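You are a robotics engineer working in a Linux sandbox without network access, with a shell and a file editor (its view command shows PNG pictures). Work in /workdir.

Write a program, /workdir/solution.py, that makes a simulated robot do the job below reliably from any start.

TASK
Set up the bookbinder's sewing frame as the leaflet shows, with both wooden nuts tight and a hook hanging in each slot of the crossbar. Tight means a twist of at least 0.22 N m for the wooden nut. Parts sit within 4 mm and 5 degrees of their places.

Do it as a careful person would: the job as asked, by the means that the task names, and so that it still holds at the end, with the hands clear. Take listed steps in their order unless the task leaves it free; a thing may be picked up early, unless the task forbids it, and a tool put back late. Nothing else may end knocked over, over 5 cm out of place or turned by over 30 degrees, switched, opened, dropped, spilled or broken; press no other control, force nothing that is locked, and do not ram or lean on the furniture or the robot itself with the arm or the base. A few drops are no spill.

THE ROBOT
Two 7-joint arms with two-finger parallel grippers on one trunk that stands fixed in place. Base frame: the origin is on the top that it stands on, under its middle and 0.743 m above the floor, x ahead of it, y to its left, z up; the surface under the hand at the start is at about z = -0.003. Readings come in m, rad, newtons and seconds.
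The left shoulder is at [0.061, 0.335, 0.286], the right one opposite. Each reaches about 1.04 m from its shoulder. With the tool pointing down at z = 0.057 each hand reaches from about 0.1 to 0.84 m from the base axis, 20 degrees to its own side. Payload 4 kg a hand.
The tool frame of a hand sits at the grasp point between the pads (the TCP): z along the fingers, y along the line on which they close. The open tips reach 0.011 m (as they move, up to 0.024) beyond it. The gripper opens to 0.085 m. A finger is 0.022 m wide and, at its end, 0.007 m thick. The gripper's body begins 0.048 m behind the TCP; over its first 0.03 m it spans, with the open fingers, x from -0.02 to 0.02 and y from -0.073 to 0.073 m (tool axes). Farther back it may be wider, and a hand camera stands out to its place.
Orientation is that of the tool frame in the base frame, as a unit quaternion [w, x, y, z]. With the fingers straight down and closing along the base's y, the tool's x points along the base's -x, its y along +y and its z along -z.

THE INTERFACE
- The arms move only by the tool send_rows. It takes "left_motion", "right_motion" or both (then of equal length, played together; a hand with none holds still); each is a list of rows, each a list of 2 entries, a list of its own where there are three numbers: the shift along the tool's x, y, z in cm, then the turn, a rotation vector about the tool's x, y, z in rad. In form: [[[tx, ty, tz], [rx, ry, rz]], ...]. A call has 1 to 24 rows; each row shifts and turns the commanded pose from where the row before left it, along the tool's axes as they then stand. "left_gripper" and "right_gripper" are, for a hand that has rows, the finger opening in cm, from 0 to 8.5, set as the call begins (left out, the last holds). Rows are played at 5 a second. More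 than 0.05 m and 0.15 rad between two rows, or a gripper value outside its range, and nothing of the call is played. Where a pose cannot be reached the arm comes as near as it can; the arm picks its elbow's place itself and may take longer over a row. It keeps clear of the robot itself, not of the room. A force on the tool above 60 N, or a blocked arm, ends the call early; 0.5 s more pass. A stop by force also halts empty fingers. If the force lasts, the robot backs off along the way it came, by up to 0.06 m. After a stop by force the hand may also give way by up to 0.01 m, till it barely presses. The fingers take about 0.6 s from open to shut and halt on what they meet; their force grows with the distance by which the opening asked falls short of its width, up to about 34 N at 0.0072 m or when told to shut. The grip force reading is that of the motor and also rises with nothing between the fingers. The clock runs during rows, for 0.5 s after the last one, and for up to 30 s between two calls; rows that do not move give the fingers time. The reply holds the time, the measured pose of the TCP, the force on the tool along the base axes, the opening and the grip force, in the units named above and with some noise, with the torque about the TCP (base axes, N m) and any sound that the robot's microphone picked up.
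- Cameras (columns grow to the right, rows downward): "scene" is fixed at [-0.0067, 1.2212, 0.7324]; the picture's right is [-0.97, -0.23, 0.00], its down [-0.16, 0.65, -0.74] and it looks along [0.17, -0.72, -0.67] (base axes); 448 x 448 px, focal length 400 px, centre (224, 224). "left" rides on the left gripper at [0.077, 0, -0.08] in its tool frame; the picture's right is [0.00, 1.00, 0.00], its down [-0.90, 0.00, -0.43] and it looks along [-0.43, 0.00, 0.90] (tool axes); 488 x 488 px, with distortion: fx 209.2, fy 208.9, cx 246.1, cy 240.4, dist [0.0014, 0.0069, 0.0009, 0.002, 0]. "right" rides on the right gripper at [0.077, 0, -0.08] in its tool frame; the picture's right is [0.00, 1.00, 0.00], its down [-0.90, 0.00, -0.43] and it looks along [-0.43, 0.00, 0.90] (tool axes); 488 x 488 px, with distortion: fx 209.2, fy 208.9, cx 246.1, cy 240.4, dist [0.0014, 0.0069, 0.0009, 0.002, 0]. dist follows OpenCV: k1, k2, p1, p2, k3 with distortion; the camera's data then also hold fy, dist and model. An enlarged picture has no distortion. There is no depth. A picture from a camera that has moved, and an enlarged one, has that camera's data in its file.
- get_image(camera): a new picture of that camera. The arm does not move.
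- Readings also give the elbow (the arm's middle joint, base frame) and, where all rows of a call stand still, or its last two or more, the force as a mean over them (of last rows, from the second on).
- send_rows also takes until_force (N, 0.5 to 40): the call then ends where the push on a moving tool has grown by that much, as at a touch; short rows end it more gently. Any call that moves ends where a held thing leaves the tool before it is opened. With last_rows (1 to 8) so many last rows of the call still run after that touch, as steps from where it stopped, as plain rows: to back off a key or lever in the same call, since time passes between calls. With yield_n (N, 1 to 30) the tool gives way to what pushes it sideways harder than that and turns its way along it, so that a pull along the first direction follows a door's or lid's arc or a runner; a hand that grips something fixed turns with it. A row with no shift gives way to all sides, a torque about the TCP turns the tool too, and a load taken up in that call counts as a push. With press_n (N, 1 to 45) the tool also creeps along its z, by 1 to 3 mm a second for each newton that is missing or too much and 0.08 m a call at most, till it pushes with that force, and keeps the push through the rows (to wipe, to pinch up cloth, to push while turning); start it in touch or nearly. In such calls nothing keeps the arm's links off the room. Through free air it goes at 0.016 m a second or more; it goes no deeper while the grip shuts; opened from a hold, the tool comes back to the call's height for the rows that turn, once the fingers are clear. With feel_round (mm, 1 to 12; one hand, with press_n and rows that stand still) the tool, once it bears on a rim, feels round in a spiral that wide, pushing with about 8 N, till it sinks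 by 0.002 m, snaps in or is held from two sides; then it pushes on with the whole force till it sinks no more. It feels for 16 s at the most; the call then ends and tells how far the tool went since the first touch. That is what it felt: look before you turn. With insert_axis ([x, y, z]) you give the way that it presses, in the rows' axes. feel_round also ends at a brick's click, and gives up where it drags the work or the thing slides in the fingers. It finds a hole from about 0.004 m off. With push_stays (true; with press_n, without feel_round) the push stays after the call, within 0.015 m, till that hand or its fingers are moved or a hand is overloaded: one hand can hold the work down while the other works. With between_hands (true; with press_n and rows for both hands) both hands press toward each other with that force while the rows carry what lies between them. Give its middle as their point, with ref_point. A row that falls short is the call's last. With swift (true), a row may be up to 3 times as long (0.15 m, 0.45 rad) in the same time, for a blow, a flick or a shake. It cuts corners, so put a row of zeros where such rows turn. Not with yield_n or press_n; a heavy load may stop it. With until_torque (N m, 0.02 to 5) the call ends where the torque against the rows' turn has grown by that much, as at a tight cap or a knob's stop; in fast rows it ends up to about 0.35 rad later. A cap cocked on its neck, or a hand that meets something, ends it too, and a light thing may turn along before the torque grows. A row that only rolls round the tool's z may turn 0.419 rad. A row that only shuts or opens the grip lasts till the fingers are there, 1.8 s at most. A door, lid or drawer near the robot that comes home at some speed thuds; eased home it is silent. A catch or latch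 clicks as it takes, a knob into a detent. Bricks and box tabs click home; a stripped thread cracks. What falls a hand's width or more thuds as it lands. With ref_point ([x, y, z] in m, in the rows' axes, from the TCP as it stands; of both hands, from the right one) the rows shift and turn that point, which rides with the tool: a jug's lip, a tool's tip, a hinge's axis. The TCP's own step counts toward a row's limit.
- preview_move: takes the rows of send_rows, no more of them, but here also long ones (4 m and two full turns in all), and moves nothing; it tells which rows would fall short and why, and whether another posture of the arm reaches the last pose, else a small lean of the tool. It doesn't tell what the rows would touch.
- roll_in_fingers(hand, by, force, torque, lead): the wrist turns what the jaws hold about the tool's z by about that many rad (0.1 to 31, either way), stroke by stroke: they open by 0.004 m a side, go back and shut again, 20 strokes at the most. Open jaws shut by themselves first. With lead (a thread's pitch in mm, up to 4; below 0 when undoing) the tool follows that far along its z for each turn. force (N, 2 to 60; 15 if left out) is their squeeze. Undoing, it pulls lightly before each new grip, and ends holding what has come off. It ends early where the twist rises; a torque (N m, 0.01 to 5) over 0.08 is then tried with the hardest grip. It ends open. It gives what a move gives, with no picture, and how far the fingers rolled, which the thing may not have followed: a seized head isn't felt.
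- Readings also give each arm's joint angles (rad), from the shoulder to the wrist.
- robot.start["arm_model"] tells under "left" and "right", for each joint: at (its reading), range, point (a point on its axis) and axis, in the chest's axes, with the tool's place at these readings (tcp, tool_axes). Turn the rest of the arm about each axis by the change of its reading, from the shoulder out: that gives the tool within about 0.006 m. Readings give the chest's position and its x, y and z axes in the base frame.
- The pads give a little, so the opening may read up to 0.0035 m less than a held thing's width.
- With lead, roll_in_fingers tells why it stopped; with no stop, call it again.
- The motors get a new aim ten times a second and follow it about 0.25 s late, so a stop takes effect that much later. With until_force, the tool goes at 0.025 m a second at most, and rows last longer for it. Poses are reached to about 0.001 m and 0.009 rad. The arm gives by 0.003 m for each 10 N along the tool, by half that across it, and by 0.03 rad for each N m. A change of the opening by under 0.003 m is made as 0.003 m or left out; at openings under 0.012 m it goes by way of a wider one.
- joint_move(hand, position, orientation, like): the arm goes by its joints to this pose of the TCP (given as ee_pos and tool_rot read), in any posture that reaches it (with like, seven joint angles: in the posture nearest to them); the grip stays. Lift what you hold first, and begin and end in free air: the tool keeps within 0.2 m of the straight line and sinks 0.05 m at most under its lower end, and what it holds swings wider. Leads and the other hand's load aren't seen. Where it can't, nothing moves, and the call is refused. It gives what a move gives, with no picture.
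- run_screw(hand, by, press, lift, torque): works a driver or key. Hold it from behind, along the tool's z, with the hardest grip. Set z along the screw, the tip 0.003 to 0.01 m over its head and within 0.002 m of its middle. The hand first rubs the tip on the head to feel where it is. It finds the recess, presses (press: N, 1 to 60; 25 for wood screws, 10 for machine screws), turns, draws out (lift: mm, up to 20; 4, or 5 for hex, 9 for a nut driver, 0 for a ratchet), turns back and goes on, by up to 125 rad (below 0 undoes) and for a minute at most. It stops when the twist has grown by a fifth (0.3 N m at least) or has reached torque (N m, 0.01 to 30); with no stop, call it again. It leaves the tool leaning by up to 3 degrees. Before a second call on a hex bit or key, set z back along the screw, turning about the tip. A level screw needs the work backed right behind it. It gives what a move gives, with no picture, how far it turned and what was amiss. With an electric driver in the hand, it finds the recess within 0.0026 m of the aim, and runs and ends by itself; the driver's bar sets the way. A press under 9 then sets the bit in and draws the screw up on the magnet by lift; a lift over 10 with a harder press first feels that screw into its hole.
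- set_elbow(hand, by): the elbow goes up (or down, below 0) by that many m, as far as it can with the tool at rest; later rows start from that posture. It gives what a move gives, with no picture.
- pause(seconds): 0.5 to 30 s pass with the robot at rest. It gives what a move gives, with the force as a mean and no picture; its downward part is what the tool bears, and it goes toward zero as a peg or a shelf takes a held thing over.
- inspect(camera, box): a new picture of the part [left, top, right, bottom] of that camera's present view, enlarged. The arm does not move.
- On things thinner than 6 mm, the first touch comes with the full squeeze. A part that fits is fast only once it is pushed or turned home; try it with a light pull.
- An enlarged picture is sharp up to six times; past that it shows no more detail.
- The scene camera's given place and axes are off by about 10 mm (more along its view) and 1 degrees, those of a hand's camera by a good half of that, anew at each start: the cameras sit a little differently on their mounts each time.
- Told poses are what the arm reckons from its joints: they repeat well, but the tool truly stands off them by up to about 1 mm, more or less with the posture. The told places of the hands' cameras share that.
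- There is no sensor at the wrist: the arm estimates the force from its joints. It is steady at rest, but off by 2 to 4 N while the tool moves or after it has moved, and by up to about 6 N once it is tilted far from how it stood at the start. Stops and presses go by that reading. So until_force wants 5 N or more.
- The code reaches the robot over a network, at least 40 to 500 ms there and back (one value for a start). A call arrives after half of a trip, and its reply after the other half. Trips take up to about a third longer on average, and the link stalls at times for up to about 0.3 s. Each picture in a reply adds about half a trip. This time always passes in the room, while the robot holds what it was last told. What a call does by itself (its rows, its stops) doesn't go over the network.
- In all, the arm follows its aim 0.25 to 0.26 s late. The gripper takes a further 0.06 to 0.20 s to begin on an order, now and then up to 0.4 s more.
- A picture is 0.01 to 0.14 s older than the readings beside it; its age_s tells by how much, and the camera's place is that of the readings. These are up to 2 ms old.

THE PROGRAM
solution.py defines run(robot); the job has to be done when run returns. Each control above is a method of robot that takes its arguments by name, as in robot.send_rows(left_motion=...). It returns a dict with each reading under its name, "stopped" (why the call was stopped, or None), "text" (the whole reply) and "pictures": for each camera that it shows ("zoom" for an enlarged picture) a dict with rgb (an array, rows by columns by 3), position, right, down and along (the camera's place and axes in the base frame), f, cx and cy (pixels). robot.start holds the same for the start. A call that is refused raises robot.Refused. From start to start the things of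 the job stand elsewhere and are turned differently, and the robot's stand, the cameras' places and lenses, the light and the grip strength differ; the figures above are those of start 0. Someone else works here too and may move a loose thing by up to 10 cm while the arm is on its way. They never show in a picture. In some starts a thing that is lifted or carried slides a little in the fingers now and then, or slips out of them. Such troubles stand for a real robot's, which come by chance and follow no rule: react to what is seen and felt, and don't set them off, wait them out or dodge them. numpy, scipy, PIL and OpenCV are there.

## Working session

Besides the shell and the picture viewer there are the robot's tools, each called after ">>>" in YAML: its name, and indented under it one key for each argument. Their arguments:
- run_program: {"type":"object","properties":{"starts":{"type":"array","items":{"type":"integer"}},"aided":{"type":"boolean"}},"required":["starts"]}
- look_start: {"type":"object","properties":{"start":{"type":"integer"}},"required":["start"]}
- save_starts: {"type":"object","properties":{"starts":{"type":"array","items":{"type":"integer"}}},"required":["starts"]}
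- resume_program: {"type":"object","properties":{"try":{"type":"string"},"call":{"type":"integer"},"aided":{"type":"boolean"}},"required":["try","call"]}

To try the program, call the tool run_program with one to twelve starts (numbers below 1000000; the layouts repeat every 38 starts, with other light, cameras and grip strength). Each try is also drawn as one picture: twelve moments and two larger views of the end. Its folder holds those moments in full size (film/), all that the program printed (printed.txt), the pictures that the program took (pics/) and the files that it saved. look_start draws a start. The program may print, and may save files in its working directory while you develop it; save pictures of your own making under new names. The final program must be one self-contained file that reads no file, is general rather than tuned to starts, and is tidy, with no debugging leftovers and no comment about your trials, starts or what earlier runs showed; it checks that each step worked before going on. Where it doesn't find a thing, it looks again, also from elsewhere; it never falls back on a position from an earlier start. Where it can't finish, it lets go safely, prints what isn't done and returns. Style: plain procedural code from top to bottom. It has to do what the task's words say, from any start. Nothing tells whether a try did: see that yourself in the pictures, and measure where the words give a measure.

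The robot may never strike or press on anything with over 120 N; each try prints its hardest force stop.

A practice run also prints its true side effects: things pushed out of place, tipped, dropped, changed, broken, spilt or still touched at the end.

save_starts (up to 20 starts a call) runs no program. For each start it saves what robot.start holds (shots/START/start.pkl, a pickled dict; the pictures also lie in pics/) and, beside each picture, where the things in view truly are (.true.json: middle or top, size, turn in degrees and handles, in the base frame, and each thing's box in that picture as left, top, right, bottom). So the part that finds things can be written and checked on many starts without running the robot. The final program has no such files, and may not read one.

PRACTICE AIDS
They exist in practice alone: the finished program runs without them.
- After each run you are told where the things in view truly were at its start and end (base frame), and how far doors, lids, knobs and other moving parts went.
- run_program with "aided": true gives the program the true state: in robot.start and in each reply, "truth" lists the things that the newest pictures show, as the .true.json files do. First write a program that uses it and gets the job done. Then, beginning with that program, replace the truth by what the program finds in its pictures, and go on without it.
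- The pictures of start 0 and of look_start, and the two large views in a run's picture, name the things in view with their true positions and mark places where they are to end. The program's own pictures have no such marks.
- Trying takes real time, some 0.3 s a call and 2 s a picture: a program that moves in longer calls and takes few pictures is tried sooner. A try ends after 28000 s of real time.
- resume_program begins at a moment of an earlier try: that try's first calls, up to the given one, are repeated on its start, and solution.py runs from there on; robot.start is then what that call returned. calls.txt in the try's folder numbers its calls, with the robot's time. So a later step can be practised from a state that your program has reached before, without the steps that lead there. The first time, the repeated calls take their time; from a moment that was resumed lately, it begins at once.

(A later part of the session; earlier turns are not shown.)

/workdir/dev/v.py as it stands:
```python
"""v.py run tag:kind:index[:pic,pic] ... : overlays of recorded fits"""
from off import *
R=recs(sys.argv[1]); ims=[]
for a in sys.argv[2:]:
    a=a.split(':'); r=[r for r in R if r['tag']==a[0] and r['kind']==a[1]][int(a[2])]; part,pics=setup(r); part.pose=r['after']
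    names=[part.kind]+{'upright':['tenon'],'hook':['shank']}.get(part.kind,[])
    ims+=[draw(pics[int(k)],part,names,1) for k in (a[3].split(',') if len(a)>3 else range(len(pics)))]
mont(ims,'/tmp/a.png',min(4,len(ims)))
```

```bash
cd /workdir/dev; grep -h "side hook" ../runs/030*/log.txt | sed -E 's/ moved \[[^]]*\]//; s/  +/ /g' | cut -c1-120; python v.py 030_start0 side:hook:0:1,3 side:hook:-1:1,3;  cp /tmp/a.png /tmp/a4.png; python v.py 030_start13 side:hook:0:0,1,2,3; cp /tmp/a.png /tmp/a5.png;  python v.py 030_start1 side:hook:0:1,3 side:hook:-1:1,3; python -c "
import cv2,numpy as np
cv2.imwrite('/tmp/b.png',cv2.resize(np.vstack([cv2.imread('/tmp/%s.png'%n) for n in('a4','a5','a')]),None,fx=.75,fy=.75,interpolation=cv2.INTER_AREA))"
```

```text
1282.5 side hook sup 1.00 at [332. 322. 180.] err [ 1.2 -0.9 0.4] yaw -2.9 tilt 0.0/0
1335.7 side hook sup 1.00 at [330. 324. 180.] err [ 0.3 -0.2 0.2] yaw -3.8 tilt 0.0/0
1394.4 side hook sup 1.00 at [333. 324. 179.] err [ 0.5 0.5 -0.6] yaw 3.2 tilt 0.0/0
1449.3 side hook sup 1.00 at [330. 325. 179.] err [-0.4 0.5 -0.6] yaw -3.8 tilt 0.0/0
1513.3 side hook sup 1.00 at [330. 324. 179.] err [-0.3 0.5 -0.6] yaw -4.7 tilt 0.0/0
1593.9 side hook sup 1.00 at [496. 290. 189.] err [-0.1 -0.7 -0.2] yaw -2.8 tilt 0.0/0
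1538.5 side hook sup 1.00 at [386. 374. 188.] err [-0.2 -0.7 0. ] yaw -3.6 tilt 0.0/0
1599.3 side hook sup 1.00 at [387. 376. 188.] err [ 0. -0.3 0.2] yaw -3.8 tilt 0.0/0
1756.2 side hook sup 1.00 at [332. 410. 188.] err [-0.2 0.9 -0.4] yaw -2.7 tilt 0.0/0
1813.4 side hook sup 1.00 at [333. 410. 188.] err [ 0.2 0.1 -0.4] yaw -2.8 tilt 0.0/0
1092.1 side hook sup 1.00 at [311. 361. 178.] err [ 0.7 -0.9 -0.3] yaw -3.1 tilt 0.0/0
1163.2 side hook sup 1.00 at [311. 363. 178.] err [-0.5 0.6 0.2] yaw -4.2 tilt 0.0/0
2306.8 side hook sup 1.00 at [332. 528. 181.] err [0.5 0.1 0.2] yaw 2.7 tilt 0.0/0
2369.8 side hook sup 1.00 at [334. 530. 181.] err [-0.4 0.3 -0. ] yaw 2.7 tilt 0.0/0
2432.8 side hook sup 1.00 at [333. 527. 181.] err [ 0.7 -0.1 0.1] yaw 4.7 tilt 0.0/0Traceback (most recent call last):
  File "/workdir/dev/v.py", line 5, in <module>
    a=a.split(':'); r=[r for r in R if r['tag']==a[0] and r['kind']==a[1]][int(a[2])]; part,pics=setup(r); part.pose=r['after']
                      ~~~~~~~~~~~~~~~~~~~~~~~~~~~~~~~~~~~~~~~~~~~~~~~~~~~~^^^^^^^^^^^
IndexError: list index out of range
```

View /tmp/b.png

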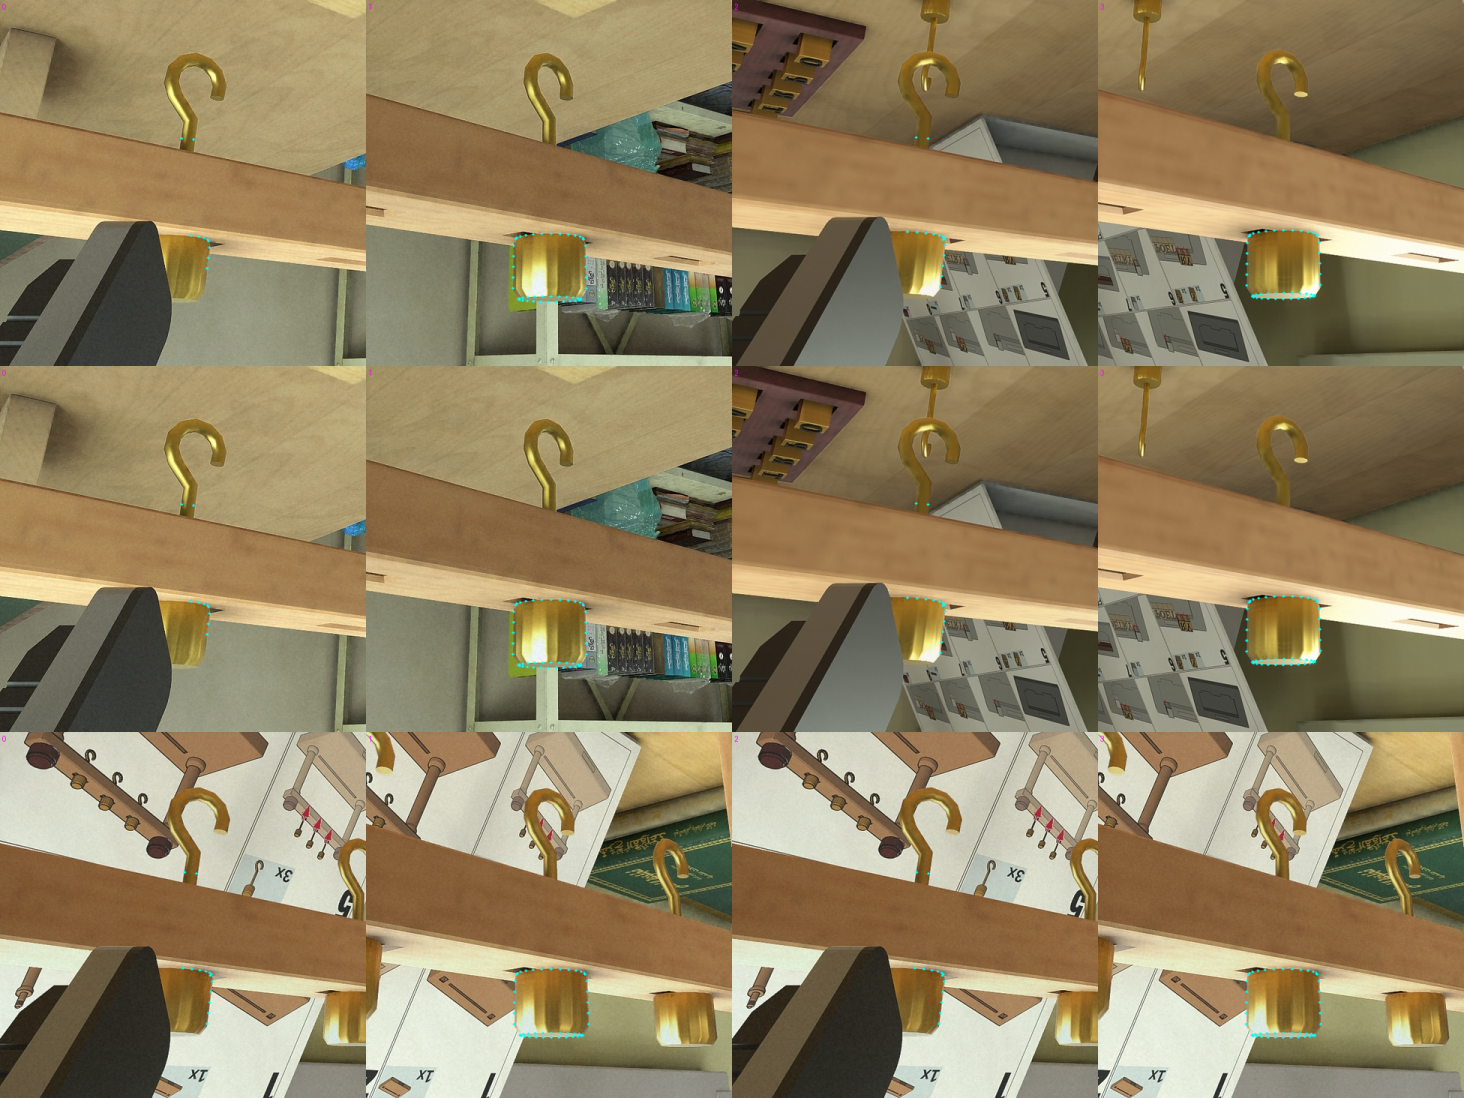

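```bash
cd /workdir; wc -l src/*.py; cat src/a_base.py
```

```text
  318 src/a_base.py
  256 src/b_see.py
  185 src/c_parts.py
  299 src/d_find.py
  160 src/e_plan.py
  487 src/f_do.py
 1705 total
"""Sets up the bookbinder's sewing frame: uprights, crossbar, nuts, hooks.

The hand cameras are calibrated and the table is mapped first. Each part is then found, measured
from close by, picked up, measured again in the hand, lowered onto its seat by feel and checked.
Lengths are in m and angles in rad; a pose is a 4 x 4 matrix, in the base frame unless said otherwise.
"""
from types import SimpleNamespace

import cv2
import numpy as np
from numpy.linalg import inv, norm
from scipy.ndimage import correlate1d, gaussian_filter1d, maximum_filter1d
from scipy.optimize import least_squares
from scipy.spatial import ConvexHull, cKDTree
from scipy.spatial.transform import Rotation

SIDE = {"left": 1, "right": -1}
OTHER = {"left": "right", "right": "left"}
SHOULDER = {hand: np.array([0.06, 0.33 * side, 0.2858]) for hand, side in SIDE.items()}
UPPER_ARM, FOREARM, WRIST = 0.4208, 0.3144, 0.3095
JOINT_LOW = np.array([-3.05, -2.19, -3.05, 0.2, -3.05, 0.1, -3.05])
JOINT_HIGH = np.array([1.7, 2.19, 3.05, 2.53, 3.05, 2.04, 3.05])
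WIDE_OPEN = 0.085
SPARE = 0.016  # how much wider than a part the fingers come down on it
PAD = 0.01  # from the finger tips back to where they hold a part
HOVER = 0.07
SURVEY_HEIGHT = 0.42
VOXEL, CELL = 0.01, 0.002
STILL = [[0, 0, 0], [0, 0, 0]]

job = SimpleNamespace()


class Trouble(Exception):
    """A step did not go as it should."""


# ---------------------------------------------------------------- poses

def shift(x=0.0, y=0.0, z=0.0):
    offset = np.stack(np.broadcast_arrays(x, y, z), -1)
    pose = np.zeros(offset.shape[:-1] + (4, 4)) + np.eye(4)
    pose[..., :3, 3] = offset
    return pose


def turn(axis, angle):
    i, j = {"x": (1, 2), "y": (2, 0), "z": (0, 1)}[axis]
    pose = np.zeros(np.shape(angle) + (4, 4)) + np.eye(4)
    pose[..., i, i] = pose[..., j, j] = np.cos(angle)
    pose[..., j, i], pose[..., i, j] = np.sin(angle), -np.sin(angle)
    return pose


def motion(step):
    """The pose that shifts by step[:3] and turns by the rotation vector step[3:6]."""
    pose = shift(*step[:3])
    pose[:3, :3] = Rotation.from_rotvec(step[3:6]).as_matrix()
    return pose


def rotation_vector(pose):
    return Rotation.from_matrix(pose[..., :3, :3]).as_rotvec()


def downward(yaw=0.0, tilt=0.0):
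    """Fingers down, leaning by tilt toward the camera's side."""
    return turn("z", yaw) @ turn("y", np.pi + tilt)


def nearest(poses, pose):
    return norm(poses - pose, axis=(1, 2)).argmin()


def heading(vector):
    return np.arctan2(vector[1], vector[0])


def apply(pose, points):
    return points @ np.swapaxes(pose[..., :3, :3], -1, -2) + pose[..., None, :3, 3]


def unit(vectors):
    return vectors / (norm(vectors, axis=-1, keepdims=True) + 1e-12)


def grid(*axes):
    return np.stack(np.meshgrid(*axes, indexing="ij"), -1).reshape(-1, len(axes))


# ---------------------------------------------------------------- the arms' shape

def links(hand, joints):
    """Elbow, wrist and tool pose at these joint angles."""
    side = SIDE[hand]
    a = np.moveaxis(joints * [-side, 1, side, 1, side, 1, side], -1, 0)
    elbow = shift(*SHOULDER[hand]) @ turn("z", a[0]) @ turn("y", a[1]) @ shift(z=UPPER_ARM)
    wrist = elbow @ turn("z", a[2]) @ turn("y", a[3]) @ shift(z=FOREARM)
    tool = wrist @ turn("z", a[4]) @ turn("y", a[5]) @ turn("z", a[6] + np.pi) @ shift(z=WRIST)
    return elbow[..., :3, 3], wrist[..., :3, 3], tool


def posture(hand, tool):
    """Joint angles for a tool pose with the elbow up; out of reach gives a straight elbow."""
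    wrist = tool[..., :3, 3] - WRIST * tool[..., :3, 2] - SHOULDER[hand]
    span = norm(wrist, axis=-1)
    azimuth = np.arctan2(wrist[..., 1], wrist[..., 0])
    bend = np.arccos(np.clip((span**2 - UPPER_ARM**2 - FOREARM**2) / (2 * UPPER_ARM * FOREARM), -1, 1))
    lean = np.arccos(wrist[..., 2] / span) - np.arctan2(FOREARM * np.sin(bend), UPPER_ARM + FOREARM * np.cos(bend))
    rest = turn("y", -lean - bend) @ turn("z", -azimuth) @ tool @ turn("z", np.pi)
    joints = np.stack([-azimuth, lean, 0 * lean, bend, np.arctan2(rest[..., 1, 2], rest[..., 0, 2]),
                       np.arccos(np.clip(rest[..., 2, 2], -1, 1)), np.arctan2(rest[..., 2, 1], -rest[..., 2, 0])], -1)
    side = SIDE[hand]
    return joints * [side, 1, 1, 1, side, 1, side]


def station(hand, azimuth, radius, height, roll, tilt=0.0):
    """A tool pose in polar terms about the arm's base; azimuth and roll count toward the arm's own side."""
    side = SIDE[hand]
    return (shift(*SHOULDER[hand][:2]) @ turn("z", side * azimuth) @ shift(radius, 0, height)
            @ downward(np.pi + side * roll, tilt))


def polar(hand, tool):
    x, y = tool[:2, 3] - SHOULDER[hand][:2]
    return SIDE[hand] * np.arctan2(y, x), np.hypot(x, y)


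def tip_length(opening):
    """How far the finger tips reach beyond the TCP."""
    return np.interp(opening, [0, 0.04, 0.06, WIDE_OPEN], [0.024, 0.0225, 0.019, 0.011])


def finger_balls(opening):
    """Balls (x, y, z, radius) that fill the fingers and the palm, in the tool frame."""
    half, tip = opening / 2, tip_length(opening)
    finger = np.array([[0, half + 0.005, tip - 0.009, 0.011], [0, half + 0.008, tip - 0.026, 0.014],
                       [0, half + 0.012, tip - 0.047, 0.019], [0, 0.038 + 0.3 * half, -0.06, 0.022],
                       [0, 0.033, -0.082, 0.027]])
    return np.vstack([finger, finger * [1, -1, 1, 1], [0, 0, -0.077, 0.029]])


CAMERA = shift(0.077, 0, -0.08)
HAND_BALLS = np.array([[0.083, 0, -0.092, 0.026], [0.05, 0, -0.105, 0.026], [-0.046, 0, -0.105, 0.028],
                       [0.058, 0.025, -0.155, 0.028], [0.058, -0.025, -0.155, 0.028], [0, 0, -0.11, 0.042],
                       [0, 0, -0.16, 0.046], [0, 0, -0.21, 0.046], [0, 0, -0.26, 0.046], [0, 0, -0.31, 0.058]])
TRUNK_BALLS = np.array([[*SHOULDER[hand][:2], z, 0.05] for hand in SIDE for z in (0.03, 0.08, 0.13, 0.18, 0.23)]
                       + [[*SHOULDER[hand], 0.065] for hand in SIDE]
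                       + [[0, 0, 0.02, 0.055], [0.05, 0, 0.1, 0.035], [-0.05, 0, 0.1, 0.035]]
                       + [[0, 0, z, 0.035] for z in np.arange(0.1, 1.0, 0.05)])


def moved(pose, balls):
    centres = apply(pose, balls[:, :3])
    return np.concatenate([centres, np.broadcast_to(balls[:, 3:], centres.shape[:-1] + (1,))], -1)


def arm_balls(hand, joints, opening, load=np.zeros((0, 4))):
    """Balls that fill the hand, its load (given in the tool frame) and the arm."""
    elbow, wrist, tool = links(hand, joints)
    centres = np.stack([SHOULDER[hand] + (elbow - SHOULDER[hand]) * t for t in (0.4, 0.6, 0.8, 1.0)]
                       + [elbow + (wrist - elbow) * t for t in (0.25, 0.5, 0.75)], -2)
    arm = np.concatenate([centres, np.full(centres.shape[:-1] + (1,), 0.055)], -1)
    return np.concatenate([moved(tool, np.vstack([finger_balls(opening), HAND_BALLS, load])), arm], -2)


# ---------------------------------------------------------------- moving

def joints_now(hand):
    return np.array(job.reading[hand + "_joint angles"])


def tool_now(hand):
    w, x, y, z = job.reading[hand + "_tool_rot"]
    return motion([*job.reading[hand + "_ee_pos"], *Rotation.from_quat([x, y, z, w]).as_rotvec()])


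def opening_now(hand):
    return float(np.clip(job.reading[hand + "_grip_width"], 0, WIDE_OPEN))


def note_move(hand, reading):
    """Takes in the reply to a move and checks that a held part is still there; tells whether the move ended early."""
    job.reading, part = reading, job.held[hand]
    if reading["stopped"]:
        job.aim[hand] = tool_now(hand)
    if part:
        part.pose = tool_now(hand) @ part.in_hand
        if opening_now(hand) < part.width / 2:
            lose(part)
            raise Trouble(f"the {part.kind} slipped out of the fingers")
    return bool(reading["stopped"])


def play(hand, rows, **options):
    return note_move(hand, job.robot.send_rows(**{hand + "_motion": rows}, **options))


def follow(hand, poses, **options):
    """Moves the tool through these poses, a row each; tells whether it was stopped on the way."""
    steps = inv([job.aim[hand], *poses[:-1]]) @ poses
    rows = np.stack([100 * steps[:, :3, 3], rotation_vector(steps)], 1).tolist()
    job.aim[hand] = poses[-1]
    return any(play(hand, rows[k:k + 24], **options) for k in range(0, len(rows), 24))


def slide(hand, goal, step=0.025, **options):
    """Moves the tool straight to goal; tells whether it was stopped on the way."""
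    start = job.aim[hand]
    way, spin = goal[:3, 3] - start[:3, 3], rotation_vector(inv(start) @ goal)
    shares = np.linspace(0, 1, int(max(norm(way) / step, norm(spin) / 0.12)) + 2)[1:]
    return follow(hand, [shift(*way * share) @ start @ motion([0, 0, 0, *spin * share]) for share in shares], **options)


def set_grip(hand, opening):
    play(hand, [STILL], **{hand + "_gripper": 100 * min(opening, WIDE_OPEN)})


def dead_end(hand, joints, why):
    """Notes a posture that the arm could not get to, so that later plans shun it."""
    job.dead_ends[hand].append(joints)
    return Trouble(f"the {hand} arm {why}")


def swing(hand, joints, splits=3):
    """Moves by the joints into this posture; a move that the arm refuses is made in halves."""
    goal = links(hand, joints)[2]
    x, y, z, w = Rotation.from_matrix(goal[:3, :3]).as_quat()
    try:
        reading = job.robot.joint_move(hand=hand, position=goal[:3, 3].tolist(), orientation=[w, x, y, z], like=joints.tolist())
    except job.robot.Refused as refusal:
        if not splits:
            raise dead_end(hand, joints, f"refused a move: {refusal}")
        for part_way in (posture(hand, job.aim[hand]) + joints) / 2, joints:
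            swing(hand, part_way, splits - 1)
        return
    job.aim[hand] = goal
    if note_move(hand, reading):
        raise dead_end(hand, joints_now(hand), f"was stopped: {reading['stopped']}")


def crowding(hand, joints, opening, margin, load=np.zeros((0, 4)), skip=(), both_arms=True):
    """A cost for coming within margin of anything, near a joint's limit or near a dead end; infinite at a touch."""
    slack = np.minimum(joints - JOINT_LOW, JOINT_HIGH - joints)
    cost = np.where(slack.min(-1) > 0, (np.maximum(1 - slack / 0.25, 0) ** 2).sum(-1), np.inf)
    cost += sum(20 * np.exp(-4 * ((joints - shunned) ** 2).sum(-1)) for shunned in job.dead_ends[hand])
    possible = np.isfinite(cost)
    balls = arm_balls(hand, joints[possible], opening, load)
    centres, radii = balls[..., :3], balls[..., 3]
    others = [TRUNK_BALLS] + [part_balls(part) for part in job.parts if not any(part is other for other in skip)]
    if both_arms:
        others.append(arm_balls(OTHER[hand], joints_now(OTHER[hand]), opening_now(OTHER[hand])))
    distance = job.obstacles.query(centres, distance_upper_bound=margin + 0.06)[0] + VOXEL / 2
    for group in others:
        for radius in np.unique(group[:, 3]):
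            tree = cKDTree(group[group[:, 3] == radius, :3])
            distance = np.minimum(distance, tree.query(centres, distance_upper_bound=margin + 0.13)[0] - radius)
    walls = -(centres[..., :2] @ job.room[:, :2].T + job.room[:, 2]).max(-1)
    gaps = np.minimum(np.minimum(distance, walls), centres[..., 2] - job.table + 0.004) - radii
    cost[possible] += np.where(gaps.min(-1) > -0.004, (np.maximum(1 - gaps / margin, 0) ** 3).sum(-1), np.inf)
    return cost


def find_way(hand, goal):
    """Postures to pass on the way to goal, at most two, and the goal's own; None if no way is free."""
    def exits(tool):
        azimuth, radius = polar(hand, tool)
        outward = turn("z", SIDE[hand] * azimuth)[:3, 0]
        steps = [outward * (r - radius) + [0, 0, z - tool[2, 3]]
                 for r in (radius, 0.28, 0.42, 0.55) for z in (tool[2, 3], tool[2, 3] + 0.07, 0.33, 0.42, 0.5)]
        return posture(hand, shift(*np.transpose(steps + [-0.12 * tool[:3, 2]])) @ tool)

    def leg_cost(first, last):
        first, last = np.broadcast_arrays(first, last)
        path = first[..., None, :] + (last - first)[..., None, :] * np.linspace(0.04, 1, 25)[:, None]
        length = norm(np.diff(links(hand, path)[2][..., :3, 3], axis=-2), axis=-1).sum(-1)
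        crowd = crowding(hand, path, opening_now(hand), 0.09, load_balls(hand), skip=[job.held[hand]]).mean(-1)
        return np.where(np.abs(last - first).max(-1) < 1e-6, 0, 0.2 + length + 8 * crowd * (length + 0.05))

    starts, ends = exits(job.aim[hand]), exits(goal)
    cost = leg_cost(starts[0], starts)[:, None] + leg_cost(ends, ends[0])
    for start, row in zip(starts, cost):
        row[np.isfinite(row)] += leg_cost(start, ends[np.isfinite(row)])
    i, j = np.unravel_index(cost.argmin(), cost.shape)
    return [starts[0], starts[i], ends[j], ends[0]] if np.isfinite(cost[i, j]) else None


def travel(hand, goal):
    job.parked[hand] = False
    way = find_way(hand, goal)
    if way is None:
        raise dead_end(hand, posture(hand, goal), "finds no free way")
    for first, last in zip(way, way[1:]):
        change = np.abs(last - first)
        if change.max() > 1e-6:
            for joints in np.linspace(first, last, 2 + int(change[:6].max() / 1.1))[1:]:
                swing(hand, joints)


def park(hand):
    """Takes the arm high up and as far to its own side as the room allows."""
    if job.parked[hand]:
        return
    options = grid(np.arange(-0.3, 1.7, 0.15), [0.3, 0.45])
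    poses = station(hand, *options.T, SURVEY_HEIGHT, np.clip(-joints_now(hand)[6], -2.4, 2.4))
    cost = crowding(hand, posture(hand, poses), opening_now(hand), 0.09) - options @ [1, 1]
    if norm(poses[cost.argmin(), :3, 3] - job.aim[hand][:3, 3]) > 0.1:
        travel(hand, poses[cost.argmin()])
    job.parked[hand] = True


def load_balls(hand):
    part = job.held[hand]
    return np.zeros((0, 4)) if part is None else moved(part.in_hand @ inv(part.pose), part_balls(part))


def hand_with(part):
    return next((hand for hand in SIDE if job.held[hand] is part), None)
```

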